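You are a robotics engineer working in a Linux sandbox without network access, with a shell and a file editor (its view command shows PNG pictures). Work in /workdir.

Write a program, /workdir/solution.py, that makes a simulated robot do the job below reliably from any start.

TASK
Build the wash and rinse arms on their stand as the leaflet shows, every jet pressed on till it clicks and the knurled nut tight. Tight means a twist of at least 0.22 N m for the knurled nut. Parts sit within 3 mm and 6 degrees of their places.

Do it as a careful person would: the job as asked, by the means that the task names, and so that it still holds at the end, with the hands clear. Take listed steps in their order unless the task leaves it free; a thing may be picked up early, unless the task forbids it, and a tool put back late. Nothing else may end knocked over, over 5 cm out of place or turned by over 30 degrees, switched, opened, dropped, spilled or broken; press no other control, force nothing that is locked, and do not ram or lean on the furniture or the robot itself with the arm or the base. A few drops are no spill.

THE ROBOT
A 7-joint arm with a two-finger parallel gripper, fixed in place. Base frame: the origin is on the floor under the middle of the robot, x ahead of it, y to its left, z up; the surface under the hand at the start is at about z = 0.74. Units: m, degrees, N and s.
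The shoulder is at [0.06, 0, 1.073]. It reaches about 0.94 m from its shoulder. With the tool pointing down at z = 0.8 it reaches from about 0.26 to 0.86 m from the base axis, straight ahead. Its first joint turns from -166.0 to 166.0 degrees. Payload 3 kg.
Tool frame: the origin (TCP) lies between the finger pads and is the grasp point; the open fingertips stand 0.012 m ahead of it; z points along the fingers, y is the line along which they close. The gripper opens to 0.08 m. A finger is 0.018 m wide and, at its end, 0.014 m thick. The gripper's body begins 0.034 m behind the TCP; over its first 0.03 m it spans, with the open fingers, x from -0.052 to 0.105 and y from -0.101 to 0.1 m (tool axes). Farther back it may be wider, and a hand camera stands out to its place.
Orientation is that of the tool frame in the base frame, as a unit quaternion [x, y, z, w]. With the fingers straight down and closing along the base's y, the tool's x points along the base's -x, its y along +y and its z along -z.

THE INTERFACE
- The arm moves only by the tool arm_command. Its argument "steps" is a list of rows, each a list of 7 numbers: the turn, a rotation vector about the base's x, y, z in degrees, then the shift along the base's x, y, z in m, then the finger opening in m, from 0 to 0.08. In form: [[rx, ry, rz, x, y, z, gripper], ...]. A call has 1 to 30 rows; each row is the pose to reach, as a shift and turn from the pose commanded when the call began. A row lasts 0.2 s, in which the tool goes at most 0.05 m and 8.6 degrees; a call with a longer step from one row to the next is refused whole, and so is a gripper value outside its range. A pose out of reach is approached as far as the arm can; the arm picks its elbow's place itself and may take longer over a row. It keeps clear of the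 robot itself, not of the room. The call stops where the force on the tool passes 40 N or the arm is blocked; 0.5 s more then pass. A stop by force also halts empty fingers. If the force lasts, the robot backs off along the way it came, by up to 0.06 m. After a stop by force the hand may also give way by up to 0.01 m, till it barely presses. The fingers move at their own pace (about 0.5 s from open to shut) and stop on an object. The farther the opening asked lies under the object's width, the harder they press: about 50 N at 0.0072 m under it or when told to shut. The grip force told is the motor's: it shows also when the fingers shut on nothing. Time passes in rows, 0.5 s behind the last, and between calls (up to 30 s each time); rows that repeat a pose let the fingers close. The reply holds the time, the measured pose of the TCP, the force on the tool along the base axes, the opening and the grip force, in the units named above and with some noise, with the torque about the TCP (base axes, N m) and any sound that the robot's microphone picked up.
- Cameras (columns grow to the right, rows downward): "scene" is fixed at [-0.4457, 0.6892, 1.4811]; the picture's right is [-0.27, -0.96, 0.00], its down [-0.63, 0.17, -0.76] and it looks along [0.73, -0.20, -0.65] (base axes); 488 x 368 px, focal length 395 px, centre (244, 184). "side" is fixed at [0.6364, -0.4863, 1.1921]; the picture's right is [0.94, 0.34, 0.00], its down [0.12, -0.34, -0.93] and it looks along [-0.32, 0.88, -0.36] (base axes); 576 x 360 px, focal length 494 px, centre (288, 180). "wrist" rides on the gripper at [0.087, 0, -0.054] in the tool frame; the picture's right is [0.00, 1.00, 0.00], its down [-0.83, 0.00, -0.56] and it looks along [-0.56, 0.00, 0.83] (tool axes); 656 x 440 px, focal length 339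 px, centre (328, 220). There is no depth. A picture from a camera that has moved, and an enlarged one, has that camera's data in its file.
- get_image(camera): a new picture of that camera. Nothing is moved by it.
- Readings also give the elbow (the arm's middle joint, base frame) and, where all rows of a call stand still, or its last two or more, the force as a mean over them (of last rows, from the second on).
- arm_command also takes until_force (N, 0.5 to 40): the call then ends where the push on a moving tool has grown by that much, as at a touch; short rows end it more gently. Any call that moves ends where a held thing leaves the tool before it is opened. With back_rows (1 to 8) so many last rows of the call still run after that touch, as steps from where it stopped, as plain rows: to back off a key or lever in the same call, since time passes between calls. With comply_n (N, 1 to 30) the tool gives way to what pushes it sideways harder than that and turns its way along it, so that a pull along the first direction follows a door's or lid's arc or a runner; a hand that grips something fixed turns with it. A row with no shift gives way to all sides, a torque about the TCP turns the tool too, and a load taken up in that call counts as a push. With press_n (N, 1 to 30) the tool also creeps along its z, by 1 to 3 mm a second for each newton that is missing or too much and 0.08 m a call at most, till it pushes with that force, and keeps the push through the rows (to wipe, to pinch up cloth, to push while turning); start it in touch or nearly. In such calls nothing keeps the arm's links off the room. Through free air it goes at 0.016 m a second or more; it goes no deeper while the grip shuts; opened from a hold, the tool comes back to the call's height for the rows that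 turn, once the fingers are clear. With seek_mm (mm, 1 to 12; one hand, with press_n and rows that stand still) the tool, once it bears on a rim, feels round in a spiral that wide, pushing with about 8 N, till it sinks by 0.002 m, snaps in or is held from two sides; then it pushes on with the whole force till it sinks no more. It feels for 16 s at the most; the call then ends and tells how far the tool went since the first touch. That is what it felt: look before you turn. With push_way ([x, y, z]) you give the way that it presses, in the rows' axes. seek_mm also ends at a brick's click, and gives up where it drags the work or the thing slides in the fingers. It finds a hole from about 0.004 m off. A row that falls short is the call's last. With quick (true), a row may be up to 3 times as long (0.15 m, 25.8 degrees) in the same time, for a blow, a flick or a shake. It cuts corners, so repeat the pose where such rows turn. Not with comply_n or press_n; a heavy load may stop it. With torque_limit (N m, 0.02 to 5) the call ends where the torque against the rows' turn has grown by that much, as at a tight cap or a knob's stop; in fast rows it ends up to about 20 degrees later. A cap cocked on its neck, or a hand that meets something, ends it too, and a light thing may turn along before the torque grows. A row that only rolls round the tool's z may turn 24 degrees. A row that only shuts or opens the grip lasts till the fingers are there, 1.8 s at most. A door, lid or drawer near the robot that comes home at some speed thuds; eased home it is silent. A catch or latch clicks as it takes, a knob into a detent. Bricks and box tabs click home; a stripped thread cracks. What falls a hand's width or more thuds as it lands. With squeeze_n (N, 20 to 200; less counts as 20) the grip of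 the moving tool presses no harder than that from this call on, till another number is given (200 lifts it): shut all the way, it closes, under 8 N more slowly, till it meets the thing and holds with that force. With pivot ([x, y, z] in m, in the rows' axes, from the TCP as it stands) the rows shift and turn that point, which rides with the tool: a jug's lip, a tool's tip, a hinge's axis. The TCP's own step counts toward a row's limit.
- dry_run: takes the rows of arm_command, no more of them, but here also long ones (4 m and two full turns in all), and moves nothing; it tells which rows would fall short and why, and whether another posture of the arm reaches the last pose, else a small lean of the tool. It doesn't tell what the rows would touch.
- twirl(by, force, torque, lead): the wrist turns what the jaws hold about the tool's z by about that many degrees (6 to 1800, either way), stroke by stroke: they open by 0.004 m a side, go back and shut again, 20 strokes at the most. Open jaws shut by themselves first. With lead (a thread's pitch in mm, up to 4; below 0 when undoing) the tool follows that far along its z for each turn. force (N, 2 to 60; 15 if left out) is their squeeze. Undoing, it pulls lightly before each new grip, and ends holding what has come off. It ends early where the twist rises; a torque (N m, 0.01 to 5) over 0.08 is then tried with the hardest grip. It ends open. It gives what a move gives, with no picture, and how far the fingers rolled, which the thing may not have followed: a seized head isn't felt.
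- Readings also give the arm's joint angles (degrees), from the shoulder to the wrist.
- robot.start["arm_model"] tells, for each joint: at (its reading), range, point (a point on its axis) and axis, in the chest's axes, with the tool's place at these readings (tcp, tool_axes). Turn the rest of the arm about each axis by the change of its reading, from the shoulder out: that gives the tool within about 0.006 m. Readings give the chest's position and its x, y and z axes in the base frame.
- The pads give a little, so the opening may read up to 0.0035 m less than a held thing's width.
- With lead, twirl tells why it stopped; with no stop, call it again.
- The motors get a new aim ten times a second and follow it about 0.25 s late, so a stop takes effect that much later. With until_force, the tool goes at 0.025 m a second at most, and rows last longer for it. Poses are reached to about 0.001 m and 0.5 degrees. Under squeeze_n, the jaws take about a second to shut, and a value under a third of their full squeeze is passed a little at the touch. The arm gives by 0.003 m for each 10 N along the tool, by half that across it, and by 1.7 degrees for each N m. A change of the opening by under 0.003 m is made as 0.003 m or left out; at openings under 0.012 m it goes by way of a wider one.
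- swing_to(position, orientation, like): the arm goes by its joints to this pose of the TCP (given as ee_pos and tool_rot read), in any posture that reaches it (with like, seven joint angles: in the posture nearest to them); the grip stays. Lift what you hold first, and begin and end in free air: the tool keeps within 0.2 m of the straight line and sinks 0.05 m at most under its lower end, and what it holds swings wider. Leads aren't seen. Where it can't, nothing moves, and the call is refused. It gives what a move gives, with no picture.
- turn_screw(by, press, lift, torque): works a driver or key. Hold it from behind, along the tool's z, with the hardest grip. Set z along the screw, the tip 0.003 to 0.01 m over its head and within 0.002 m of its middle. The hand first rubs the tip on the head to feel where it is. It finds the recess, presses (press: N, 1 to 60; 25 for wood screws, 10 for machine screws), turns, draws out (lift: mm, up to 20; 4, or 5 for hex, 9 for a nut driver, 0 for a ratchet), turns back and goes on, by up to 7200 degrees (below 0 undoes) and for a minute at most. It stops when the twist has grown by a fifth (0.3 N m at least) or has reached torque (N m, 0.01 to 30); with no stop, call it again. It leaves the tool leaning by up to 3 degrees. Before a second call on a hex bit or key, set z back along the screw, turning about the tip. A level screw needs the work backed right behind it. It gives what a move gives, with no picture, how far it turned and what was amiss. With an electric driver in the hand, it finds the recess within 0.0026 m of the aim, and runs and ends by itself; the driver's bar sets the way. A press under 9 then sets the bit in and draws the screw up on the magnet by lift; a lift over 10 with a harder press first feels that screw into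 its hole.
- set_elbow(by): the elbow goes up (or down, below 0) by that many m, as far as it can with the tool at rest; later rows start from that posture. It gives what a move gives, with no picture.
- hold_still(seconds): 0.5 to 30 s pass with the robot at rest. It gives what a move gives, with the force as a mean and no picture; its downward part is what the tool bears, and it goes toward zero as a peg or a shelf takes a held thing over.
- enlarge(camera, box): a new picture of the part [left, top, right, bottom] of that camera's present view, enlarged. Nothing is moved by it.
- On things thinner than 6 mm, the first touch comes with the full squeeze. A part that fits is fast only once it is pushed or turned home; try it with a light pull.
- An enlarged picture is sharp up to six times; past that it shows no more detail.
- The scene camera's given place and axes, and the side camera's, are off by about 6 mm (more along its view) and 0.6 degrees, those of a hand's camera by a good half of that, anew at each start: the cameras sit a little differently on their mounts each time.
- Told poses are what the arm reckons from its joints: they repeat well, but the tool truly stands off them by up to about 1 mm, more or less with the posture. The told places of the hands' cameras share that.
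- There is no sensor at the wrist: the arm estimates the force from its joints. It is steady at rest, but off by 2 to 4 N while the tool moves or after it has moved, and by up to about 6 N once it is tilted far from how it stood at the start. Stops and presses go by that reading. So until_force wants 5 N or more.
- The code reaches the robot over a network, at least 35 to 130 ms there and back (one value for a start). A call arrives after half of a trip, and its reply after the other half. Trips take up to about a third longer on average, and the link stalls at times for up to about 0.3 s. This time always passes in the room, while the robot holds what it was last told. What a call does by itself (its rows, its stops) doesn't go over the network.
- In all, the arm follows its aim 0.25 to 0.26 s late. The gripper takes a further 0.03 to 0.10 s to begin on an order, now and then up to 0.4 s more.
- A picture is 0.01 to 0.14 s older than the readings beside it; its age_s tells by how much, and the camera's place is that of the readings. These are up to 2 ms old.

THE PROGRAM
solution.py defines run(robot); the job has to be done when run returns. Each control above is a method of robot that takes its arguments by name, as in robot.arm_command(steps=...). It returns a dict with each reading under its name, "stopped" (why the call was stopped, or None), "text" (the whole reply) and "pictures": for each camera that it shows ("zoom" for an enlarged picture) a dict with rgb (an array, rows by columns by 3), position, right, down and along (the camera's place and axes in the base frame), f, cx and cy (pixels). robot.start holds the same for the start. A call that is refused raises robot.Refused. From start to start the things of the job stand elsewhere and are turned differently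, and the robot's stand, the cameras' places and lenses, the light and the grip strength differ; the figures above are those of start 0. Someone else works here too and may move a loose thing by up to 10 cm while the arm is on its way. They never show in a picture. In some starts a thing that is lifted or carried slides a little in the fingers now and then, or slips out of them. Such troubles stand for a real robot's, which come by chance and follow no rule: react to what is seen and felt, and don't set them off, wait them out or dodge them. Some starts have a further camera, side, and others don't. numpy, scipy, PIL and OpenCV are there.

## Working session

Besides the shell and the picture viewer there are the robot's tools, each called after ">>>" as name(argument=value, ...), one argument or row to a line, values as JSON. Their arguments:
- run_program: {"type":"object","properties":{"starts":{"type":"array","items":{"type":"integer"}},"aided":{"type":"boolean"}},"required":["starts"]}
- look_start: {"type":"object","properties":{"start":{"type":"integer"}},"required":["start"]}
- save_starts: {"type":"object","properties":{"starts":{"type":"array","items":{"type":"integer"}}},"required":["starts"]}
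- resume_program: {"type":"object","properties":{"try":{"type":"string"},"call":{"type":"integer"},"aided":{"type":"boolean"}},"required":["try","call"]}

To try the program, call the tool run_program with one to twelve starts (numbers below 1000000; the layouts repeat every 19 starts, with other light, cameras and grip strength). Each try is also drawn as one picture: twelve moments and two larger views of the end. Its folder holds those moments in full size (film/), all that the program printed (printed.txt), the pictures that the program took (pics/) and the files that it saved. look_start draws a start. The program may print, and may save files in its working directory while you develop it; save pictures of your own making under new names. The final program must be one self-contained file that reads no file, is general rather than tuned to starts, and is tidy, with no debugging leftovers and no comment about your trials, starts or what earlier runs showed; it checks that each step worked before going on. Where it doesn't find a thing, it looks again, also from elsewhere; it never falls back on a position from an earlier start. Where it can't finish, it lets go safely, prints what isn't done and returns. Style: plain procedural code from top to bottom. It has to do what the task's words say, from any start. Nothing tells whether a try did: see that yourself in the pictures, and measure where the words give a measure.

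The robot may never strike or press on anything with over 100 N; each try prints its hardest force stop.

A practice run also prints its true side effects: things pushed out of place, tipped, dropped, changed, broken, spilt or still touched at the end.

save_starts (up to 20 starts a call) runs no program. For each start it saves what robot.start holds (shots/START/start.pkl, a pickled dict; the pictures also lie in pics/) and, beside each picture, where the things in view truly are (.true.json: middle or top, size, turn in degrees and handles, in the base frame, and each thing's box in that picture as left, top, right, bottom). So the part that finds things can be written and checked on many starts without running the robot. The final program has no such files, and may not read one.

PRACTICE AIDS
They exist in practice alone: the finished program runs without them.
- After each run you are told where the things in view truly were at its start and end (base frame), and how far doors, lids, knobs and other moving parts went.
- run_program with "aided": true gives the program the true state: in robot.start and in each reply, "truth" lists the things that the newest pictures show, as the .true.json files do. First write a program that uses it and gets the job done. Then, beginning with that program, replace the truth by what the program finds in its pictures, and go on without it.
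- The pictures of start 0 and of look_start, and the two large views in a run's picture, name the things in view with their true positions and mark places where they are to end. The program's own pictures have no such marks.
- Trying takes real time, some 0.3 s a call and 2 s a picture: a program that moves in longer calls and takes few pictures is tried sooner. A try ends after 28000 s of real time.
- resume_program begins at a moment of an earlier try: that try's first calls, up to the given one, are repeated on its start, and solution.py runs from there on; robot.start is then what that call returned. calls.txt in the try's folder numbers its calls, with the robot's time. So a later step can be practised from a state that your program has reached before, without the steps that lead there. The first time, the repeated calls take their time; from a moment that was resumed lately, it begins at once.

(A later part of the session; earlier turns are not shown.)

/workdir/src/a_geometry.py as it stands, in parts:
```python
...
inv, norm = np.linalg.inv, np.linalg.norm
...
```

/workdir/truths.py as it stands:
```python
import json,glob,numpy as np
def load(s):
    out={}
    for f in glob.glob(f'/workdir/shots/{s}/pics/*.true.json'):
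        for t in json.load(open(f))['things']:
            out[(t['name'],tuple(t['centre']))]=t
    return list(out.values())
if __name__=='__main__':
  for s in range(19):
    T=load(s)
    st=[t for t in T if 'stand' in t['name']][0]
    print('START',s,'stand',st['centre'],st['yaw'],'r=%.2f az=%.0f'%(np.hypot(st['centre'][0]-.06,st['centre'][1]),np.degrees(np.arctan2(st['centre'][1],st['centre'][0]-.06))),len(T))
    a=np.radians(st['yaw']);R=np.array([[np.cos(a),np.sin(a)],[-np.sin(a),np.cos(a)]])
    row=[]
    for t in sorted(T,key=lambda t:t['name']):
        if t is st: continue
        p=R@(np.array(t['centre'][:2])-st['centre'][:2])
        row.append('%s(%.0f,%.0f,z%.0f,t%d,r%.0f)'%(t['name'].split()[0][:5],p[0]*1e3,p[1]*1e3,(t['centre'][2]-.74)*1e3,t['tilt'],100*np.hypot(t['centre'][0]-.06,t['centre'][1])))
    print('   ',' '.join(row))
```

View /workdir/start0/pics/000_scene.png

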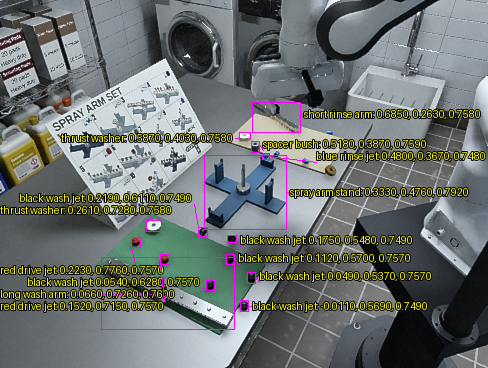

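```bash
cd /workdir && ls runs | tail -12; ls shots; cat dev/lib.py dev/ed.py; ls runs/023_start7 | head -50; cat runs/023_start7/log.txt | head -80
```

```text
020_start10
020_start13
020_start15
020_start3
021_start3
022_start3
023_start0
023_start11
023_start16
023_start4
023_start7
023_start9
0
1
10
11
12
13
14
15
16
17
18
2
3
4
5
6
7
8
9
import glob,pickle,sys,time,json
sys.path.insert(0,'/workdir')
for _f in sorted(glob.glob('/workdir/src/[a-y]*.py')):
    exec(compile(open(_f).read(),_f,'exec'),globals())
import truths
from types import SimpleNamespace
np.set_printoptions(suppress=True,precision=2,linewidth=200)
STARTS=[0,1,3,4,6,7,8,9,12,14,16,18]
def load_survey(s):
    log=pickle.load(open(f'/workdir/runs/012_start{s}/survey.pkl','rb'))
    job=SimpleNamespace(arm=log['arm'],table=740.0,told_error=np.zeros(6),mount=log['mount'],told_mount=log['mount'])
    return job,log
def flat(groups): return [v for g in groups for v in g]
def draw(view,items,scale=1,others=()):
    im=cv2.resize(view.rgb[:,:,::-1].copy(),None,fx=scale,fy=scale,interpolation=cv2.INTER_CUBIC)
    for k,(m,p) in enumerate(items):
        P,N=outline(m,p,view,4/scale,others)
        for u in project(view,P)*scale:
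            cv2.circle(im,(int(u[0]*8-4),int(u[1]*8-4)),5,[(0,255,255),(255,0,255),(0,255,0),(255,255,0)][k%4],-1,cv2.LINE_AA,3)
    return im
def sheet(path,ims,cols):
    h=max(i.shape[0] for i in ims);w=max(i.shape[1] for i in ims)
    g=[]
    for i in ims:
        c=np.zeros((h,w,3),np.uint8);c[:i.shape[0],:i.shape[1]]=i if i.ndim==3 else i[...,None];g.append(c)
    while len(g)%cols: g.append(np.zeros_like(g[0]))
    cv2.imwrite(path,np.vstack([np.hstack(g[k:k+cols]) for k in range(0,len(g),cols)]))
def load_cal(s): return pickle.load(open(f'/workdir/tmp/cal{s}.pkl','rb'))
def start_views(s):
    st=pickle.load(open(f'/workdir/shots/{s}/start.pkl','rb'))
    return {k:make_view(p) for k,p in st['pictures'].items()}
def tune(build,D,cases,steps,reaches,slack,verbose=True):
    """cases: list of [pose,views]; coordinate search on the mean fit score"""
    D=dict(D)
    def ev(D,keep=False):
        m=build(**D); t=0
        for c in cases:
            f=fit(m,c[0],c[1],reaches,slack); t+=f.score
            if keep: c[0]=f.pose
        return t/len(cases)
    for scale in (1,.5):
        for k,st in steps.items():
            xs=D[k]+st*scale*np.arange(-2,3); ys=np.array([ev({**D,k:x}) for x in xs])
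            i=ys.argmax(); D[k]=float(xs[i])
            if 0<i<4: D[k]+=float(st*scale*.5*(ys[i-1]-ys[i+1])/(ys[i-1]-2*ys[i]+ys[i+1]))
            ev(D,True)
            if verbose: print(k,round(D[k],2),ys.round(3))
    return D
MODELS={m.name:m for m in (WASHER,BUSH,NUT,BLACK_JET,RED_JET,BLUE_JET,LONG_ARM,SHORT_ARM)}
def load_close(s,run='013'):
    log=pickle.load(open(f'/workdir/runs/{run}_start{s}/close.pkl','rb'))
    job=Record(**log['job'],built=[],barren=[],loose=[]); job.furniture=list(zip((LEAFLET,MAT,MAT),log['furniture']))
    return job,log
def load_job(run,call):
    M={k:v for k,v in globals().items() if isinstance(v,Record) and hasattr(v,'solids')}
    def un(o):
        if isinstance(o,dict) and '_model' in o: return M[o['_model']]
        if isinstance(o,dict) and '_rec' in o: return Record(**{a:un(b) for a,b in o['_rec'].items()})
        return type(o)(un(x) for x in o) if type(o) in (list,tuple) else o
    return un(pickle.load(open(f'/workdir/runs/{run}/job{call}.pkl','rb')))
def load_views(job,run,first,last,width=50):
    """wrist views taken by calls first..last, in groups"""
    from PIL import Image
    calls=[l.split() for l in open(f'/workdir/runs/{run}/calls.txt') if l[0].isdigit()]
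    nums=[(int(c[0]),c[3]) for c in calls if c[3] in('get_image','enlarge')]
    out=[]
    files=sorted((f for f in glob.glob(f'/workdir/runs/{run}/pics/*.json') if '/000_' not in f),key=lambda f:int(f.split('/')[-1].split('_')[0]))
    for f,(n,kind) in zip(files[::-1][::-1],nums[len(nums)-len(files):]):
        if first<=n<=last:
            if 'scene' in f or 'side' in f: continue
            p=json.load(open(f)); p['rgb']=np.array(Image.open(glob.glob(f[:-4]+'[pj][np]g')[0]).convert('RGB'))
            v=make_view(p); v.width=width; v.call=n; place_view(job,v)
            if kind=='enlarge' and out: out[-1].append(v)
            else: out.append([v])
    return out
def edit(p,*pairs):
    p='/workdir/'+p; s=open(p).read()
    for a,b in pairs:
        if isinstance(a,tuple):
            i=s.index(a[0]); j=s.index(a[1],i) if a[1] else len(s); s=s[:i]+b+s[j:]
        else:
            assert a in s,(p,a); s=s.replace(a,b)
    open(p,'w').write(s)
calls.txt
d001_grip.jpg
d002_seat.jpg
d003_seated.jpg
d004_grip.jpg
d005_seat.jpg
d006_seated.jpg
d007_grip.jpg
d008_seat.jpg
d009_seated.jpg
d010_grip.jpg
d011_grip.jpg
d012_grip.jpg
d013_seat.jpg
d014_seated.jpg
d015_grip.jpg
d016_seat.jpg
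d017_seated.jpg
d018_match.jpg
d019_grip.jpg
d020_seat.jpg
d021_seated.jpg
d022_grip.jpg
d023_seat.jpg
d024_seated.jpg
d025_match.jpg
film
film.png
job110.pkl
job140.pkl
job172.pkl
job210.pkl
job240.pkl
job319.pkl
job344.pkl
job381.pkl
job416.pkl
job43.pkl
job455.pkl
job487.pkl
job525.pkl
job555.pkl
job595.pkl
job627.pkl
job656.pkl
job695.pkl
job727.pkl
job73.pkl
job756.pkl
job795.pkl
  6     6   swing True [-64.   1.  -3. 116.   0.  63. -67.] to [-41. -17.  -0. 130.  -0.  75.  -0.]
  7     6 stand found [ 516.6 -371.1  737.1] 0.65
 25    26 cal [ 516.3 -375.   739.7] -135.1 [ 0.1 -1.4 -2.4  0.4 -0.1 -0. ]
 43    50 survey lon(-353,-6|0.62) sho(403,-103|0.67) red(-288,154|0.19) red(-260,230|0.18) blu(266,-68|0.34) blu(262,-170|0.25) blu(168,-168|0.23) blu(398,74|0.18) nut(252,-120|0.14) bla(-164,-124|0.25) bla(-250,-128|0.23) bla(-288,-114|0.23) bla(-398,-32|0.21) bla(-160,-0|0.18) bla(-180,-84|0.16) was(-232,124|0.30) was(232,124|0.16) bus(102,156|0.12)
 43    50 STEP 1 washer [ 0.   0.  32.5]
 49    66  match washer 2 False 0.72+0.72 [230.  120.1  18.7] lean 2 
 49    66  grasp cost 8 [-177.2   -0.8    1.4] [ 0. -0.  6.] open 52 True cpu 0.3
 57    77  picked sc 0.77 [-0.3  0.4  0.   0.4 -0.   0. ] w 34.0
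 60    80  grip 0.79/0.76 [-0.1 -0.1  0.  -0.8  1.  -0. ] d001
 62    80  seat True 0.80 0.79 [-0.4  0.3  0.5  0.   0.   0. ] d002
 64    84  threaded at [0. 0.] yaw [139.6  -0.9   1.1]
 65    86  release z76.1 [-0.6, -0.5, 0.3] [-31.  30.  -8. 119.   6.  30.  -3.]
 73    96  seated 0.64 [ 0.1  0.7  0.4 -1.  -2.2 -0. ] d003
 73    96 STEP 2 long arm [ 0.  0. 43.]
 79   104  match long arm 2 False 0.61+0.61 [-352.4   -5.5   16.7] lean 1 
 79   104  grasp cost 6 [134.9  -0.   -0.5] [39.9  0.   7.5] open 47 True cpu 0.2
 87   116  picked sc 0.58 [-0.1  0.2  0.1 -0.1  0.   0. ] w 31.8
 88   116    < arm_command  row 4: the held thing left the tool z137.0 [0.0, 0.8, -1.4] 
 88   118 SETBACK the part left the fingers
110   146 survey lon(-339,-2|0.67) sho(403,-103|0.66) red(-260,230|0.61) red(-288,156|0.56) blu(266,-70|1.10) blu(260,-170|0.84) blu(168,-168|0.64) blu(400,76|0.59) nut(252,-120|0.55) bla(-250,-126|0.76) bla(-286,-114|0.72) bla(-164,-124|0.57) bla(-396,-30|0.51) bla(-162,-0|0.48) bla(-180,-82|0.36) was(-232,122|0.86) bus(104,158|0.35)
110   146 STEP 2 long arm [ 0.  0. 43.]
116   161  match long arm 2 False 0.58+0.58 [-338.8   -2.6   16.3] lean 1 
116   161  grasp cost 4 [-52.9   0.2   1. ] [39.9  0.   7.5] open 47 True cpu 0.1
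124   173  picked sc 0.70 [ 0.  -0.6 -0.  -0.2  0.1  0.1] w 31.8
127   177  grip 0.81/0.81 [ 0.1  0.   0.1 -0.7 -0.2  0. ] d004
129   177  seat True 0.75 0.74 [ 0.7  0.7 -0.2  0.   0.  -0.5] d005
131   182  threaded at [0. 0.] yaw [-135.6    0.3    0.8]
132   185  release z50.4 [-3.4, -3.9, -0.5] [-56.  36.  19. 116. -24.  31. -64.]
140   198  seated 0.47 [ 0.4  0.3 -0.  -1.2 -0.6 -0.2] d006
140   198 STEP 3 black jet [47.   0.  17.5]
146   208  match black jet 2 False 0.57+0.21 [-159.9   -0.3    9.7] lean 179 
146   208 SETBACK the fingers can't get at the black jet
164   243   swing True [-115.  -23.   89.  115.   25.   68.   38.] to [-18.  10.   1. 104.  -0.  66.  62.]
172   253 survey sho(404,-103|0.66) red(-288,152|0.57) red(-260,228|0.30) blu(266,-70|0.81) blu(262,-170|0.68) blu(168,-168|0.52) blu(398,76|0.46) nut(252,-120|0.45) bla(-398,-32|0.62) bla(-250,-128|0.62) bla(-166,-126|0.60) bla(-288,-114|0.53) bla(-182,-84|0.32) bla(-160,-0|0.23) was(-230,126|0.75) bus(104,156|0.29)
172   253 STEP 3 black jet [47.   0.  17.5]
178   267  match black jet 2 False 0.85+0.25 [-179.4  -83.     9.4] lean 0 
178   267  grasp cost 14 [-91.1  -0.1   0.3] [ 0.   0.  11.2] open 34 True cpu 1.1
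186   280  picked sc 0.86 [ 0.2 -0.4 -0.   0.   0.  -0. ] w 16.3
189   283  grip 0.86/0.86 [-0.4  0.1  0.  -0.1  0.3  0. ] d007
191   283  seat True 0.68 0.82 0.48 [-0.2 -0.  -0.5 -0.  -0.  -0.1] d008
193   287  threaded at [0. 0.] yaw [-135.2    0.3    1.5]
194   287    < arm_command  row 7: touch z73.0 [-1.9, -0.8, 0.5] 
194   289  release z73.0 [-1.9, -0.8, 0.5] [-57.  30.  12. 119. -14.  30. -79.]
206   305    < arm_command snap  z82.1 [-7.2, 3.3, 27.8] 
207   308  press 0/1 6/5 11/4 18/6 23/5 28/8
210   313  seated 0.77 [ 0.1 -0.1 -0.4  1.1  0.2  0. ] d009
210   313 STEP 4 black jet [80.   0.  17.5]
216   319  match black jet 2 False 0.62+0.25 [-160.     0.     9.1] lean 179 
216   319 SETBACK the fingers can't get at the black jet
234   354   swing True [-114.  -19.   90.  115.   21.   66.   47.] to [-63.  10.   2. 104.  -0.  66.  53.]
240   360 survey sho(403,-103|0.68) red(-288,154|0.63) red(-260,230|0.35) blu(266,-70|0.89) blu(262,-170|0.74) blu(168,-168|0.62) blu(400,76|0.48) nut(252,-120|0.35) bla(-398,-32|0.69) bla(-250,-128|0.65) bla(-166,-126|0.64) bla(-288,-114|0.62) bla(-170,-2|0.18) was(-232,124|0.65) bus(104,154|0.32)
240   360 STEP 4 black jet [80.   0.  17.5]
246   373  match black jet 2 False 0.84+0.49 [-162.2 -125.5    8.7] lean 132 
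246   373  grasp cost 667 [-147.9    3.3   -0. ] [2.2 0.  9.7] open 34 False cpu 0.2
254   384  picked sc 0.81 [-0.   0.1 -0.   0.  -0.2  0.1] w 16.6
256   384  grip 0.76/0.83 [ 0.7  0.  -0.9  0.  -0.2 -0.1] d010
256   384  set down [-237.4  -54.4   24. ] [-147.9   29.    -0. ] lean 106 cpu 0.1
258   389  release z25.3 [-1.8, -1.9, 2.3] [-34.  53.  28.  90. -44.  73. -18.]
266   402  match black jet 2 False 0.79+0.57 [-235.7  -55.2   16.5] lean 91 
266   402  grasp cost 343 [-148.3  -35.7   -0. ] [3.1 0.  6.6] open 34 False cpu 0.2
274   413  picked sc 0.68 [-0.2 -0.1 -0.1 -0.1  0.1  0. ] w 16.6
276   413  grip 0.81/0.81 [-0.3  0.  -0.1 -0.   0.4  0. ] d011
276   413  set down [-236.6  -54.5   24.1] [-148.3   32.    -0. ] lean 23 cpu 0.1
279   421   swing True [-97.   6.  83. 116.  -7.  64. -42.] to [-17.  10.   1. 104.  -0.  66. -48.]
281   425  release z24.1 [0.0, 0.1, 1.6] [ -7.  50.  -4.  89. -19.  67. -30.]
289   438  match black jet 2 False 0.84+0.25 [-235.4  -56.7   17.3] lean 0 
289   438  grasp cost 4 [-31.   -0.2   0.3] [0.  0.  4.5] open 34 True cpu 0.4
297   451  picked sc 0.79 [-0.3 -0.2 -0.1 -0.1 -0.1 -0. ] w 16.6
300   456  grip 0.80/0.81 [ 0.   0.  -0.1 -0.   0.2  0. ] d012
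302   456  seat True 0.71 0.82 0.53 [-0.4 -0.2 -0.2 -0.  -0.  -0.1] d013
304   460  threaded at [-0.  0.] yaw [-135.2    0.     1.3]
305   462  release z65.6 [-1.0, 2.0, 7.4] [-46.  31.  -1. 119.   1.  28. -93.]
315   476    < arm_command snap  z82.2 [-3.1, 4.9, 13.7] 
316   479  press 0/1 6/3 9/3 14/6
319   484  seated 0.78 [-0.  -0.1 -0.2  1.1  0.5 -0. ] d014
319   484 STEP 5 black jet [113.    0.   17.5]
325   490  match black jet 2 False 0.63+0.32 [-159.7   -0.4    9.3] lean 180 
325   490 SETBACK the fingers can't get at the black jet
344   524 survey sho(403,-103|0.69) red(-288,154|0.80) red(-260,228|0.65) blu(266,-70|0.95) blu(262,-170|0.75) blu(170,-168|0.63) blu(400,74|0.59) nut(252,-118|0.41) bla(-250,-128|0.65) bla(-288,-116|0.60) bla(-398,-32|0.56) bla(-170,0|0.19) was(-232,122|0.78) bus(108,150|0.38)
344   524 STEP 5 black jet [113.    0.   17.5]
```

```bash
cd /workdir && cat truths.py; ls shots/7 shots/7/pics; python3 -c "
import json
d=json.load(open('shots/7/pics/000_scene.true.json'))
print(json.dumps(d)[:1500])
"; cat dev/g1.py
```

```text
import json,glob,numpy as np
def load(s):
    out={}
    for f in glob.glob(f'/workdir/shots/{s}/pics/*.true.json'):
        for t in json.load(open(f))['things']:
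            out[(t['name'],tuple(t['centre']))]=t
    return list(out.values())
if __name__=='__main__':
  for s in range(19):
    T=load(s)
    st=[t for t in T if 'stand' in t['name']][0]
    print('START',s,'stand',st['centre'],st['yaw'],'r=%.2f az=%.0f'%(np.hypot(st['centre'][0]-.06,st['centre'][1]),np.degrees(np.arctan2(st['centre'][1],st['centre'][0]-.06))),len(T))
    a=np.radians(st['yaw']);R=np.array([[np.cos(a),np.sin(a)],[-np.sin(a),np.cos(a)]])
    row=[]
    for t in sorted(T,key=lambda t:t['name']):
        if t is st: continue
        p=R@(np.array(t['centre'][:2])-st['centre'][:2])
        row.append('%s(%.0f,%.0f,z%.0f,t%d,r%.0f)'%(t['name'].split()[0][:5],p[0]*1e3,p[1]*1e3,(t['centre'][2]-.74)*1e3,t['tilt'],100*np.hypot(t['centre'][0]-.06,t['centre'][1])))
    print('   ',' '.join(row))
shots/7:
pics
start.pkl

shots/7/pics:
000_scene.json
000_scene.png
000_scene.true.json
000_side.json
000_side.png
000_side.true.json
000_wrist.json
000_wrist.png
000_wrist.true.json
{"time_s": 0.0, "things": [{"name": "spray arm stand", "centre": [0.516, -0.375, 0.792], "size": [0.29, 0.24, 0.104], "yaw": -135.0, "tilt": 0, "foot_top_z": [0.74, 0.844], "box": [187, 183, 291, 251]}, {"name": "thrust washer", "centre": [0.764, -0.297, 0.758], "size": [0.036, 0.034, 0.005], "yaw": -135.0, "tilt": 0, "foot_top_z": [0.756, 0.761], "box": [115, 240, 135, 250]}, {"name": "long wash arm", "centre": [0.762, -0.122, 0.76], "size": [0.324, 0.046, 0.024], "yaw": -45.0, "tilt": 0, "foot_top_z": [0.748, 0.772], "box": [51, 258, 228, 324]}, {"name": "spacer bush", "centre": [0.557, -0.561, 0.751], "size": [0.026, 0.025, 0.022], "yaw": -63.0, "tilt": 0, "foot_top_z": [0.74, 0.762], "box": [196, 196, 202, 207]}, {"name": "short rinse arm", "centre": [0.158, -0.587, 0.757], "size": [0.244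, 0.036, 0.021], "yaw": -69.0, "tilt": 7, "foot_top_z": [0.739, 0.775], "box": [301, 177, 371, 197]}, {"name": "thrust washer", "centre": [0.438, -0.622, 0.758], "size": [0.036, 0.034, 0.005], "yaw": -135.0, "tilt": 0, "foot_top_z": [0.756, 0.761], "box": [232, 187, 245, 192]}, {"name": "black wash jet", "centre": [0.779, -0.07, 0.749], "size": [0.018, 0.018, 0.019], "yaw": -18.0, "tilt": 0, "foot_top_z": [0.74, 0.759], "box": [116, 303, 130, 320]}, {"name": "black wash jet", "centre": [0.603, -0.108, 0.757], "size": [0.018, 0.018, 0.019], "yaw": 159.0, "tilt": 0, "foot_top_z": [0.748, 0.767], "box": [228, 272, 239, 286]}, {"name": "black wash jet", "centre": [0.629, -0.262, 0.749], "size
from lib import *
for s in eval(sys.argv[1]):
    job,log=load_close(s); job.stand=raised(job.stand,.5); job.table+=.5; job.furniture=[(m,raised(p,.5)) for m,p in job.furniture]
    job.arm=log['job']['arm']; job.held=None; job.opening=50
    job.loose=[Record(model=MODELS[n],pose=p,exact=MODELS[n].family=='arm',tries=0) for n,p,sc,L in log['parts']]
    job.aim=viewpoint(job,job.stand[:3,3],300,0,0); job.reading={'joint angles':solve_arm(job,job.aim)}
    row=[]
    for part,(n,p,sc,L) in zip(list(job.loose),log['parts']):
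        L=[g for g in L if g][:2]
        f,lead=match_part(job,part,L,n=='bush'); part.pose=f.pose; part.exact=True
        t0=time.time()
        try:
            g=plan_grasp(job,part,False); txt='%s l%.0f c%.0f %s %s o%.0f'%(n[:5],lean(f.pose),g.cost,attitude(g.tool)[1:].round(),(inv(g.tool)@part.pose)[[0,2],3].round(),g.opening)
            job.held=Record(model=part.model,pose=inv(g.tool)@part.pose,width=g.width)
            if not g.ready:
                T=plan_set_down(job); txt+=' ->t%.0f l%.0f'%(attitude(T)[1],lean(T@job.held.pose))
            job.held=None
        except Setback as e: txt=n+' '+str(e)
        if g.cost>12 or "can" in txt or time.time()-t0>1: row.append(txt+' %.1fs'%(time.time()-t0))
        job.loose.remove(part)
    print(s,'\n  '+'\n  '.join(' | '.join(row[k:k+3]) for k in range(0,len(row),3)))
```

```bash
cd /workdir && python3 - <<'P'
import truths,numpy as np
for s in range(19):
    T=truths.load(s)
    st=[t for t in T if 'stand' in t['name']][0]
    a=np.radians(st['yaw']);R=np.array([[np.cos(a),np.sin(a)],[-np.sin(a),np.cos(a)]])
    row=[];n=0
    for t in sorted(T,key=lambda t:t['name']):
        if t is st: continue
        p=R@(np.array(t['centre'][:2])-st['centre'][:2])*1e3
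        if np.hypot(*p)<215 or t['tilt']>15: row.append('%s(%.0f,%.0f,t%d)'%(t['name'].split()[0][:5],p[0],p[1],t['tilt']))
    print(s,len(T),'r=%.2f az=%.0f'%(np.hypot(st['centre'][0]-.06,st['centre'][1]),np.degrees(np.arctan2(st['centre'][1],st['centre'][0]-.06))),' '.join(row))
P
```

```text
0 16 r=0.55 az=60 black(-159,-69,t132) black(-177,6,t90) blue(200,3,t90) blue(179,36,t90) space(190,78,t0)
1 16 r=0.53 az=38 black(-428,16,t131) black(-184,-106,t131) black(-183,39,t0) blue(403,25,t90) blue(394,-44,t90)
2 16 r=0.51 az=55 black(-182,-33,t90) blue(411,-121,t90) blue(185,-156,t90)
3 16 r=0.54 az=49 black(-206,37,t0) black(-177,-139,t90) blue(400,12,t90) blue(262,-162,t90)
4 16 r=0.58 az=71 black(-183,-192,t90) blue(411,52,t125) blue(204,-171,t90) space(180,121,t24)
5 16 r=0.54 az=53 black(-180,51,t131) black(-170,-160,t131) black(-211,-21,t0) blue(183,-54,t90) blue(321,-103,t90)
6 16 r=0.57 az=16 black(-169,103,t131) black(-193,-7,t0) black(-196,-184,t132) black(-174,-105,t0) blue(172,-18,t0) blue(276,-20,t90)
7 16 r=0.59 az=-39 black(-160,0,t180) black(-180,-82,t0) black(-163,-125,t131) blue(168,-170,t90) blue(265,-69,t90) space(103,161,t0)
8 16 r=0.61 az=14 black(-169,48,t131) blue(137,-212,t90) blue(205,-219,t90)
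9 16 r=0.51 az=55 black(-263,-233,t90) blue(307,10,t90) blue(178,-88,t90) space(159,57,t90)
10 16 r=0.63 az=50 black(-191,-40,t0) blue(355,-133,t90) blue(306,-144,t90)
11 16 r=0.63 az=54 black(-192,-43,t0) black(-187,-7,t0) blue(314,-138,t90) blue(230,-160,t90)
12 16 r=0.54 az=70 black(-288,-184,t90) blue(337,-129,t90) blue(307,1,t90) space(262,214,t90)
13 16 r=0.50 az=54 black(-210,-3,t0) blue(218,-51,t90) blue(192,41,t90)
14 16 r=0.56 az=49 black(-283,-228,t131) black(-191,52,t0) black(-175,-121,t0) blue(269,-83,t90) blue(357,-175,t90)
15 16 r=0.65 az=56 black(-200,-59,t0) blue(427,68,t90) blue(180,-157,t90)
16 16 r=0.56 az=43 black(-172,55,t132) black(-190,26,t0) blue(432,99,t90) blue(212,-154,t90) red(-237,246,t180)
17 16 r=0.54 az=48 black(-167,-116,t94) black(-179,-62,t90) blue(287,14,t90) blue(211,-70,t90)
18 16 r=0.56 az=38 black(-415,-107,t131) black(-197,-28,t0) black(-173,39,t90) blue(275,-70,t90) blue(332,-160,t90)
```

```bash
cd /workdir && for d in runs/023_*; do echo $d; grep -e " press " -e "STEP" $d/log.txt | awk '/STEP/{s=$0} / press /{split(s,a," "); printf "%s %s %s %s | %s\n", a[4],a[5],a[7],a[8], $0}' | cut -c1-140 | grep blue; done; grep -B14 -A3 " press " runs/023_start0/log.txt | tail -22
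```

```text
runs/023_start0
13 blue [55. 0. | 615   872  press 2/1 8/1 14/2 17/3 22/3
14 blue [105. 0. | 675   963  press 2/0 6/1 10/1 14/1 17/2
15 blue [-55. 0. | 735  1052  press 2/2 6/3 13/3 19/5 24/5
16 blue [-105. 0. | 796  1135  press 2/2 9/3 12/5 17/7 23/8 30/6 33/7 34/6 34/6
runs/023_start11
13 blue [55. 0. | 533   721  press 4/1 9/1 14/1 20/3 25/2 29/5
14 blue [105. 0. | 593   804  press 4/2 7/2 10/2 13/1 16/2
15 blue [-55. 0. | 656   895  press 2/2 9/1 15/2 19/3 24/3 29/5
16 blue [-105. 0. | 713   970  press 2/1 7/1 12/2 15/5
runs/023_start16
13 blue [55. 0. | 646   875  press 3/1 7/1 13/1 15/2
14 blue [105. 0. | 771  1061  press 4/2 8/2 10/4 16/2 20/3
15 blue [-55. 0. | 831  1146  press 1/1 7/1 14/2 20/4
16 blue [-105. 0. | 898  1235  press -1/1 6/2 12/4 16/6 21/5 28/5 31/6 34/5 33/3 36/4 36/4
runs/023_start4
13 blue [55. 0. | 565   777  press 3/1 8/2 14/2 18/3 22/4
14 blue [105. 0. | 629   876  press 3/1 7/1 10/1 16/2 21/2 25/2 27/2
15 blue [-55. 0. | 692   967  press 4/0 12/2 16/2 21/4
16 blue [-105. 0. | 772  1078  press 3/2 9/3 13/6 18/8 24/9 31/10 33/8 35/8
runs/023_start7
runs/023_start9
13 blue [55. 0. | 694   988  press 2/2 8/2 14/3 18/2 22/4
14 blue [105. 0. | 753  1074  press 4/3 6/2 10/3 13/3
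15 blue [-55. 0. | 814  1162  press 2/1 11/2 16/3 23/3 30/6
16 blue [-105. 0. | 876  1246  press -2/3 7/3 13/5 17/5 25/6 34/8 33/6
735  1052  press 2/2 6/3 13/3 19/5 24/5
738  1054  seated 0.75 [ 0.   0.   0.9  0.6  0.3 -0. ] d058
738  1054 STEP 16 blue jet [-105.    0.   16.]
744  1062  match blue jet 2 False 0.87+0.55 [405.3 -86.4   7.8] lean 90 
744  1062  grasp cost 170 [-128.3  -33.9  -18.2] [ 7.7 -0.  13.1] open 26 False cpu 0.6
752  1073  picked sc 0.77 [-0.1 -0.1 -0.  -0.1  0.1  0. ] w 13.5
754  1073  grip 0.74/0.74 [-0.1 -0.1 -0.1  0.2 -0.2  0.5] d059
754  1073  set down [353.2 -75.9  24.5] [-128.3   41.    -0. ] lean 14 cpu 0.1
756  1079  release z24.4 [0.0, 0.2, 1.9] [ 38.  41. -12. 110. -10.  68. -19.]
764  1090  match blue jet 2 False 0.84+0.45 [354.5 -87.3  17.3] lean 0 
764  1090  grasp cost 3 [-46.2  -0.3  -0. ] [-0.   0.   4.5] open 32 True cpu 0.2
772  1102  picked sc 0.77 [-0.1 -0.3  0.1  0.   0.  -0. ] w 14.5
775  1106  grip 0.81/0.82 [ 0.1 -0.  -0.   0.   0.5 -0. ] d060
777  1106  seat True 0.64 0.57 0.61 [ 0.1  0.5 -0.   0.   0.  -0. ] d061
779  1110  threaded at [0. 0.] yaw [-137.2   -0.3    0.6]
780  1110    < arm_command  row 6: touch z101.5 [0.0, -0.3, 3.0] 
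780  1112  release z101.5 [0.0, -0.3, 3.0] [ 43.  11.  20. 147. -10.  23.  29.]
795  1131    < arm_command snap  z113.8 [-5.4, -2.7, 34.2] 
796  1135  press 2/2 9/3 12/5 17/7 23/8 30/6 33/7 34/6 34/6
802  1140   track True 0.40 2 [-0.   0.2  0.3 -0.   0.  -0.1]
802  1140  seated 0.82 [-1.4  0.7 -0.2  0.4 -0.2 -0. ] d062
802  1140 STEP 17 washer [ 0.   0.  88.5]
```

```bash
cd /workdir && for d in runs/023_*; do echo $d; grep -e " press " -e "STEP" $d/log.txt | awk '/STEP/{s=$0} / press /{split(s,a," "); printf "%s:%s ", a[4], $NF}'; echo;  grep -c swing $d/log.txt; done; grep -n -e swing -e picked -e release -e STEP runs/023_start0/log.txt | cut -c1-130 | head -70
```

```text
runs/023_start0
3:23/3 4:24/4 5:26/3 6:24/5 7:16/4 8:19/3 9:27/4 10:25/4 13:22/3 14:17/2 15:24/5 16:34/6 
9
runs/023_start11
3:21/3 4:16/6 5:27/5 6:26/4 7:16/3 8:24/3 9:26/3 10:24/4 13:29/5 14:16/2 15:29/5 16:15/5 
9
runs/023_start16
3:12/3 4:24/6 5:26/4 6:21/10 7:14/3 8:29/7 9:24/4 10:21/4 13:15/2 14:20/3 15:20/4 16:36/4 
9
runs/023_start4
3:20/4 4:13/5 5:19/4 6:25/4 7:32/5 8:16/4 9:18/4 10:30/6 13:22/4 14:27/2 15:21/4 16:35/8 
5
runs/023_start7
3:28/8 4:14/6 5:17/6 6:19/7 7:17/6 
21
runs/023_start9
3:13/3 4:20/4 5:19/5 6:13/5 7:17/5 8:17/5 9:28/5 10:23/5 13:22/4 14:13/3 15:30/6 16:33/6 
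19
1:  6     6   swing True [ 58.   1.   1. 116.   0.  63.  59.] to [ 60. -20.  -1. 133.  -0.  75.  -0.]
5: 43    49 STEP 1 washer [ 0.   0.  32.5]
8: 57    75  picked sc 0.77 [-0.2  0.2  0.1  0.1  0.1  0. ] w 34.7
12: 65    84  release z74.8 [-0.3, -0.5, 1.0] [ 60.  25.   0. 128.  -1.  27.  -1.]
14: 73    93 STEP 2 long arm [ 0.  0. 43.]
18: 87   114  picked sc 0.65 [ 0.  -0.3  0.1 -0.1  0.   0.1] w 31.6
22: 95   126  release z51.4 [-2.0, -3.5, -1.6] [ 48.  31.  15. 123. -18.  28. -56.]
24:103   139 STEP 3 black jet [47.   0.  17.5]
27:117   161  picked sc 0.72 [-0.1 -0.1 -0.1  0.1  0.   0.1] w 17.1
30:121   166  release z24.7 [0.9, 2.3, 1.1] [ 81.  69.  15.  54. -30.  97. -18.]
33:137   190  picked sc 0.65 [-0.2  0.3  0.1  0.   0.  -0.1] w 16.6
36:142   196   swing True [ 32.   1.  52. 116.  -1.  63. -32.] to [ 85.  10.  -2. 104.   0.  65. -32.]
37:144   201  release z24.2 [-1.4, 1.2, 0.3] [ 90.  61.  -4.  68. -12.  82. -23.]
40:160   225  picked sc 0.75 [ 0.1 -0.2 -0.1  0.1 -0.2  0. ] w 16.8
45:168   236  release z66.6 [0.2, 2.8, 0.5] [ 52.  25.   3. 131.  -3.  22. -74.]
49:183   258 STEP 4 black jet [80.   0.  17.5]
55:200   290  picked sc 0.55 [-0.3  0.4 -0.  -0.1 -0.   0.2] w 16.3
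58:204   294  release z26.5 [-0.7, 1.1, 1.4] [ 86.  55.   4.  80. -41.  70. -41.]
61:221   321  picked sc 0.60 [-0.2 -0.1  0.1  0.1  0.1 -0. ] w 16.5
64:225   327  release z24.6 [0.0, 0.8, -0.2] [ 82.  53.   6.  84. -40.  64. -42.]
67:242   354  picked sc 0.74 [-0.1 -0.2 -0.1  0.1 -0.1  0. ] w 16.3
72:250   365  release z66.7 [-0.5, -0.5, 0.9] [ 39.  25.  12. 132. -13.  22. -71.]
76:265   387 STEP 5 black jet [113.    0.   17.5]
79:279   405  picked sc 0.83 [ 0.1 -0.4 -0.1  0.  -0.2 -0. ] w 17.0
84:287   414  release z66.2 [-0.9, 0.4, -0.4] [ 23.  26.  23. 132. -25.  23. -66.]
88:302   436 STEP 6 black jet [-47.    0.   17.5]
91:316   454  picked sc 0.81 [-0.2 -0.1 -0.  -0.1 -0.  -0. ] w 16.8
92:319   462   swing True [ 20.   4.  72. 116.  -4.  63. -49.] to [ 61.  10.   4. 104.  -1.  66. 102.]
97:327   470  release z66.4 [-0.8, 0.6, 2.6] [ 64.  28.   0. 125.  -3.  25. 105.]
101:342   491 STEP 7 black jet [-80.    0.   17.5]
104:356   508  picked sc 0.78 [-0.3  0.2 -0.   0.2 -0.2 -0. ] w 17.0
105:359   516   swing True [ 34.   2.  57. 116.  -2.  63. -59.] to [ 64.  10.   4. 104.  -1.  66. 106.]
110:367   525  release z65.9 [0.3, 0.2, 1.7] [ 69.  29.  -1. 122.  -2.  26. 108.]
114:381   543 STEP 8 black jet [-113.     0.    17.5]
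117:395   562  picked sc 0.80 [ 0.3  0.2 -0.1  0.1 -0.1 -0. ] w 16.6
118:398   572   swing True [  13.   12.   88.  116.  -14.   64. -119.] to [ 67.  10.   4. 104.  -1.  66. 103.]
123:406   581  release z66.6 [-0.2, 0.1, 2.9] [ 69.  31.   1. 118.  -3.  29. 106.]
127:421   601 STEP 9 red jet [148.    0.   17.5]
130:435   618  picked sc 0.85 [-0.4  0.2 -0.   0.   0.1  0. ] w 16.9
135:443   627  release z66.1 [-0.9, -0.3, 1.8] [ 14.  27.  27. 132. -28.  24. -69.]
139:458   649 STEP 10 red jet [-148.     0.    17.5]
142:472   668  picked sc 0.86 [-0.6 -0.   0.   0.1  0.1  0. ] w 16.9
143:475   677   swing True [ 14.   2.  65. 116.  -2.  63. -70.] to [ 70.  10.   3. 104.  -1.  66. 101.]
148:483   685  release z65.8 [0.1, 0.6, 0.0] [ 74.  33.   0. 115.  -4.  30. 105.]
152:499   707 STEP 11 bush [ 0.  0. 62.]
155:513   727  picked sc 0.74 [-0.1 -0.1  0.  -0.1  0.2 -0. ] w 24.8
159:521   737  release z74.4 [0.3, 1.7, 0.2] [ 44.  26.  15. 128. -15.  27.   9.]
161:529   746 STEP 12 short arm [ 0.   0.  79.5]
164:543   767  picked sc 0.65 [-0.3  0.3 -0.  -0.1  0.3 -0.2] w 21.5
168:551   777  release z87.1 [1.2, -1.0, -0.2] [ 47.  28.  12. 120. -11.  32.  24.]
170:559   786 STEP 13 blue jet [55.  0. 16.]
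173:574   812  picked sc 0.88 [ 0.1 -0.4  0.  -0.   0.  -0. ] w 13.9
176:579   821  release z24.6 [-0.2, 0.4, 0.3] [-10.  47.  42. 127.  24.   2. -93.]
179:595   845  picked sc 0.85 [-0.1 -0.3  0.  -0.2  0.2  0. ] w 14.5
184:603   856  release z101.9 [-1.1, 0.4, 2.0] [  48.   29.   11.  116.  -10.   37. -157.]
187:617   880   swing True [  40.    1.   18.  116.   -0.   63. -164.] to [ 54.  10.   5. 104.  -1.  66.  36.]
189:620   882 STEP 14 blue jet [105.   0.  16.]
192:634   902  picked sc 0.80 [ 0.1 -0.5  0.2  0.1  0.1  0.1] w 14.1
195:639   912  release z24.6 [1.0, -0.2, 2.4] [39. 46. -5. 96.  4. 73. -2.]
198:655   935  picked sc 0.77 [ 0.1 -0.3  0.   0.   0.   0. ] w 14.2
202:663   945  release z100.2 [1.2, 0.5, 7.2] [  36.   38.   24.  103.  -22.   44. -152.]
205:678   972   swing True [  23.    1.   35.  116.   -1.   63. -164.] to [ 53.  10.   5. 104.  -1.  66.  35.]
207:681   974 STEP 15 blue jet [-55.   0.  16.]
210:695   995  picked sc 0.84 [-0.2 -0.2  0.1  0.1 -0.2  0.4] w 14.0
213:699  1001  release z24.2 [0.9, 0.0, 0.8] [ 36.  41.  -8. 109.  16.  79.   4.]
216:715  1024  picked sc 0.81 [ 0.  -0.3  0.  -0.1  0.  -0. ] w 14.1
221:723  1035  release z101.4 [0.4, 0.6, 1.0] [ 63.  16.  -0. 138.  -2.  26.  21.]
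225:738  1054 STEP 16 blue jet [-105.    0.   16.]
228:752  1073  picked sc 0.77 [-0.1 -0.1 -0.  -0.1  0.1  0. ] w 13.5
231:756  1079  release z24.4 [0.0, 0.2, 1.9] [ 38.  41. -12. 110. -10.  68. -19.]
```

```bash
cd /workdir && for d in runs/023_start{0,4,9,11,16}; do echo $d; awk '/STEP/{s=$4} /snap/{if(s>12||s==9||s==10) print s,$0} /seated/{if(s>=12&&s<=16)print s,$0}' $d/log.txt | cut -c1-100; done; sed -n '/^78[0-9]/,/^796/p' runs/023_start0/calls.txt | cut -c1-260 | head -20
```

```text
runs/023_start0
9 454   641    < arm_command snap  z82.0 [-3.1, -2.7, 27.4] 
10 495   701    < arm_command snap  z82.0 [0.1, -4.2, 24.6] 
12 559   786  seated 0.54 [-0.3  0.   0.4 -0.5 -0.4  0.4] d046
13 614   869    < arm_command snap  z117.4 [-1.4, -3.0, 21.6] 
13 620   882  seated 0.81 [-0.1 -0.1  0.5  0.7 -0.  -0. ] d050
14 674   960    < arm_command snap  z115.4 [2.1, -0.4, 17.2] 
14 681   974  seated 0.81 [ 0.   0.1  1.   0.3 -0.1  0. ] d054
15 734  1048    < arm_command snap  z117.4 [-4.2, -3.4, 23.7] 
15 738  1054  seated 0.75 [ 0.   0.   0.9  0.6  0.3 -0. ] d058
16 795  1131    < arm_command snap  z113.8 [-5.4, -2.7, 34.2] 
16 802  1140  seated 0.82 [-1.4  0.7 -0.2  0.4 -0.2 -0. ] d062
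runs/023_start4
9 383   514    < arm_command snap  z82.2 [-0.7, -4.2, 17.5] 
10 423   571    < arm_command snap  z82.2 [-0.5, -5.9, 29.6] 
12 487   659  seated 0.55 [ 0.1 -0.4  0.9 -0.   0.1  0.3] d037
13 564   774    < arm_command snap  z117.4 [-1.7, -3.1, 22.1] 
13 571   788  seated 0.78 [-0.2 -0.   0.6  0.  -0.1  0.1] d042
14 628   873    < arm_command snap  z114.9 [0.2, -1.6, 27.2] 
14 635   888  seated 0.74 [-0.2  0.2  0.4  0.  -0.1  0. ] d046
15 691   964    < arm_command snap  z117.4 [-2.2, -3.8, 20.9] 
15 695   970  seated 0.69 [-0.   0.   0.4  0.1  0.1 -0. ] d050
16 771  1075    < arm_command snap  z113.8 [-1.3, -7.9, 35.0] 
16 775  1081  seated 0.67 [ 0.7 -0.5  3.   0.4  0.3 -0.1] d055
runs/023_start9
9 427   583    < arm_command snap  z82.2 [-2.8, -4.2, 28.5] 
10 469   643    < arm_command snap  z82.3 [1.8, -5.1, 22.8] 
12 639   906  seated 0.58 [-0.5 -0.2 -0.2 -0.8 -0.3 -0.2] d043
13 693   985    < arm_command snap  z117.3 [-0.6, -3.7, 22.5] 
13 699   998  seated 0.86 [-0.4 -0.2  1.2  0.9  0.3  0.1] d047
14 752  1070    < arm_command snap  z115.4 [2.4, -1.1, 13.4] 
14 758  1083  seated 0.87 [-0.3  0.   1.5  0.8  0.4  0.1] d051
15 813  1159    < arm_command snap  z117.4 [-0.7, -5.8, 29.7] 
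15 817  1164  seated 0.87 [ 0.  -0.1  0.7  1.   0.  -0. ] d055
16 875  1242    < arm_command snap  z113.9 [-2.4, -5.6, 33.3] 
16 879  1248  seated 0.87 [-0.1 -0.1  0.6  1.  -0.   0. ] d059
runs/023_start11
9 372   501    < arm_command snap  z81.3 [-2.4, -1.6, 26.5] 
10 411   555    < arm_command snap  z81.9 [-2.3, -3.1, 24.1] 
12 475   636  seated 0.59 [-0.  -0.1 -0.2 -0.6 -0.2  0.5] d036
13 532   717    < arm_command snap  z116.5 [-2.2, -4.5, 29.2] 
13 539   731  seated 0.85 [-0.2 -0.   0.8  0.9 -0.1  0. ] d040
14 592   801    < arm_command snap  z114.2 [0.0, 1.7, 16.2] 
14 599   815  seated 0.84 [-0.3  0.1  1.4  0.4  0.2  0.1] d044
15 655   892    < arm_command snap  z116.8 [-3.6, -3.0, 29.4] 
15 659   897  seated 0.87 [-0.1 -0.1  0.8  0.7 -0.2  0. ] d048
16 712   967    < arm_command snap  z115.3 [-3.7, -3.6, 15.4] 
16 716   972  seated 0.90 [-0.  -0.2 -0.4  0.8 -0.3  0.1] d052
runs/023_start16
9 490   666    < arm_command snap  z81.9 [-3.3, -2.8, 24.2] 
10 529   719    < arm_command snap  z81.6 [-0.8, -3.5, 21.3] 
12 593   799  seated 0.59 [-0.5 -0.1  0.2 -0.3 -0.1 -0.2] d044
13 645   872    < arm_command snap  z117.3 [-1.2, -2.1, 15.3] 
13 652   886  seated 0.85 [-0.   0.1  0.6  0.4 -0.3  0. ] d048
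14 770  1057    < arm_command snap  z115.0 [-0.3, 3.0, 19.7] 
14 777  1072  seated 0.85 [-0.   0.2  0.8  0.2 -0.4  0. ] d056
15 830  1143    < arm_command snap  z117.3 [-2.2, -3.1, 20.0] 
15 834  1148  seated 0.82 [-0.1 -0.1  0.7  0.4 -0.3 -0. ] d060
16 897  1231    < arm_command snap  z113.5 [-3.9, -1.0, 36.0] 
16 901  1237  seated 0.85 [-0.1 -0.1  0.4  0.3 -0.1  0. ] d064
780 1111.7 s arm_command
781 1113.1 s arm_command
782 1114.5 s arm_command
783 1116.2 s arm_command
784 1117.7 s arm_command
785 1118.7 s arm_command
786 1119.9 s arm_command
787 1121.3 s arm_command
788 1122.7 s arm_command
789 1124.1 s arm_command
790 1125.6 s arm_command
791 1127.0 s arm_command
792 1128.4 s arm_command
793 1129.8 s arm_command
794 1131.2 s arm_command
795 1132.6 s arm_command
796 1134.8 s arm_command
```

```bash
cd /workdir && nproc && grep -l "left the" runs/*/log.txt; grep -h -B3 -A2 "left the tool\|left the fingers" runs/02*/log.txt runs/01[5-9]*/log.txt | cut -c1-200 | head -60; grep -h " grip " runs/02*/log.txt | awk '{print}' | python3 -c "
import sys,re,numpy as np
for l in sys.stdin:
    v=np.array(re.search(r'\[(.*)\]',l).group(1).split(),float)
    if np.linalg.norm(v[:3])>1.8 or np.linalg.norm(v[3:])>5: print(l.rstrip())
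"
```

```text
2
runs/015_start13/log.txt
runs/020_start3/log.txt
runs/023_start7/log.txt
runs/023_start9/log.txt
 73    88 STEP 2 long arm [ 0.  0. 43.]
 79    96  match long arm 2 False 0.56+0.56 [-358.    -3.    17.1] lean 1 
 79    96  grasp cost 6 [44.9  0.   1. ] [39.9  0.   7.5] open 47 True cpu 0.1
 87   106    < arm_command  row 5: the held thing left the tool; the commanded pose is now the mea z54.8 [-0.2, -0.2, -0.2] 
 87   107 SETBACK the part left the fingers
109   142   swing True [-30. -18.  91. 115.  20.  66.  49.] to [  1.   1.  21. 116.   0.  63.  30.]
115   148 survey lon(-358,-3|0.62) sho(346,-3|0.52) red(-308,146|0.18) red(-290,202|0.17) blu(158,-136|0.25) blu(188,-196|0.24) blu(262,-162|0.23) blu(400,10|0.18) nut(262,-112|0.23) bla(-268,-84|0.21
--
 79   104  match long arm 2 False 0.61+0.61 [-352.4   -5.5   16.7] lean 1 
 79   104  grasp cost 6 [134.9  -0.   -0.5] [39.9  0.   7.5] open 47 True cpu 0.2
 87   116  picked sc 0.58 [-0.1  0.2  0.1 -0.1  0.   0. ] w 31.8
 88   116    < arm_command  row 4: the held thing left the tool z137.0 [0.0, 0.8, -1.4] 
 88   118 SETBACK the part left the fingers
110   146 survey lon(-339,-2|0.67) sho(403,-103|0.66) red(-260,230|0.61) red(-288,156|0.56) blu(266,-70|1.10) blu(260,-170|0.84) blu(168,-168|0.64) blu(400,76|0.59) nut(252,-120|0.55) bla(-250,-126|0.
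110   146 STEP 2 long arm [ 0.  0. 43.]
--
487   670  picked sc 0.67 [-0.2 -0.2  0.4 -0.2 -0.2 -0. ] w 25.1
489   670  grip 0.79/0.78 [ 0.3 -0.  -0.1 -0.   0.5 -0. ] d032
489   670  set down [ 308.7 -115.3   25.6] [-90.1  53.    0. ] lean 174 cpu 0.2
490   670    < arm_command thud row 14: the held thing left the tool z157.0 [2.1, -0.3, -0.9] 
490   674 SETBACK the part left the fingers
503   692   swing True [ 14.   2.  64. 116.  -2.  63. -34.] to [ 77.  10.   3. 104.  -1.  66.  60.]
513   703 survey sho(379,109|0.69) blu(310,12|0.90) blu(292,-50|0.88) blu(214,-118|0.80) blu(172,-76|0.50) nut(188,6|0.52) was(-238,97|1.03) bus(-172,-3|0.09)
--
161   201  release z30.5 [-0.4, -0.1, -0.2]
170   213  match blue jet 2 False 0.86+0.59 [193.5  43.9  15.7] lean 90 
178   225    < arm_command heard=None stopped in row 1: the force on the tool passed its limit at 40 N (the  z37.9 [-1.2, -0.6, 4.6] 
179   228 SETBACK the part left the fingers
179   228 FAIL 30 17 the part left the fingers
188   240  match blue jet 2 False 0.89+0.63 [196.6  46.3  15.8] lean 90 
189   242 SETBACK there is no free way to the blue jet
352   503  grip 0.31/0.63 [ 2.2 -0.1 -2.2 -0.6 -4.5 -0.1] d026
1019  1422  grip 0.43/0.69 [ 2.5  0.1 -2.1  0.1  1.1  0. ] d062
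1035  1433  grip 0.65/0.75 [-0.1  0.1  0.2 -0.2 -5.2 -0. ] d066
1105  1518  grip 0.36/0.71 [ 0.2  0.   0.4  0.1 -9.7  0. ] d072
462   622  grip 0.56/0.75 [-1.4 -0.   1.5 -0.2 -0.5  0.4] d034
```

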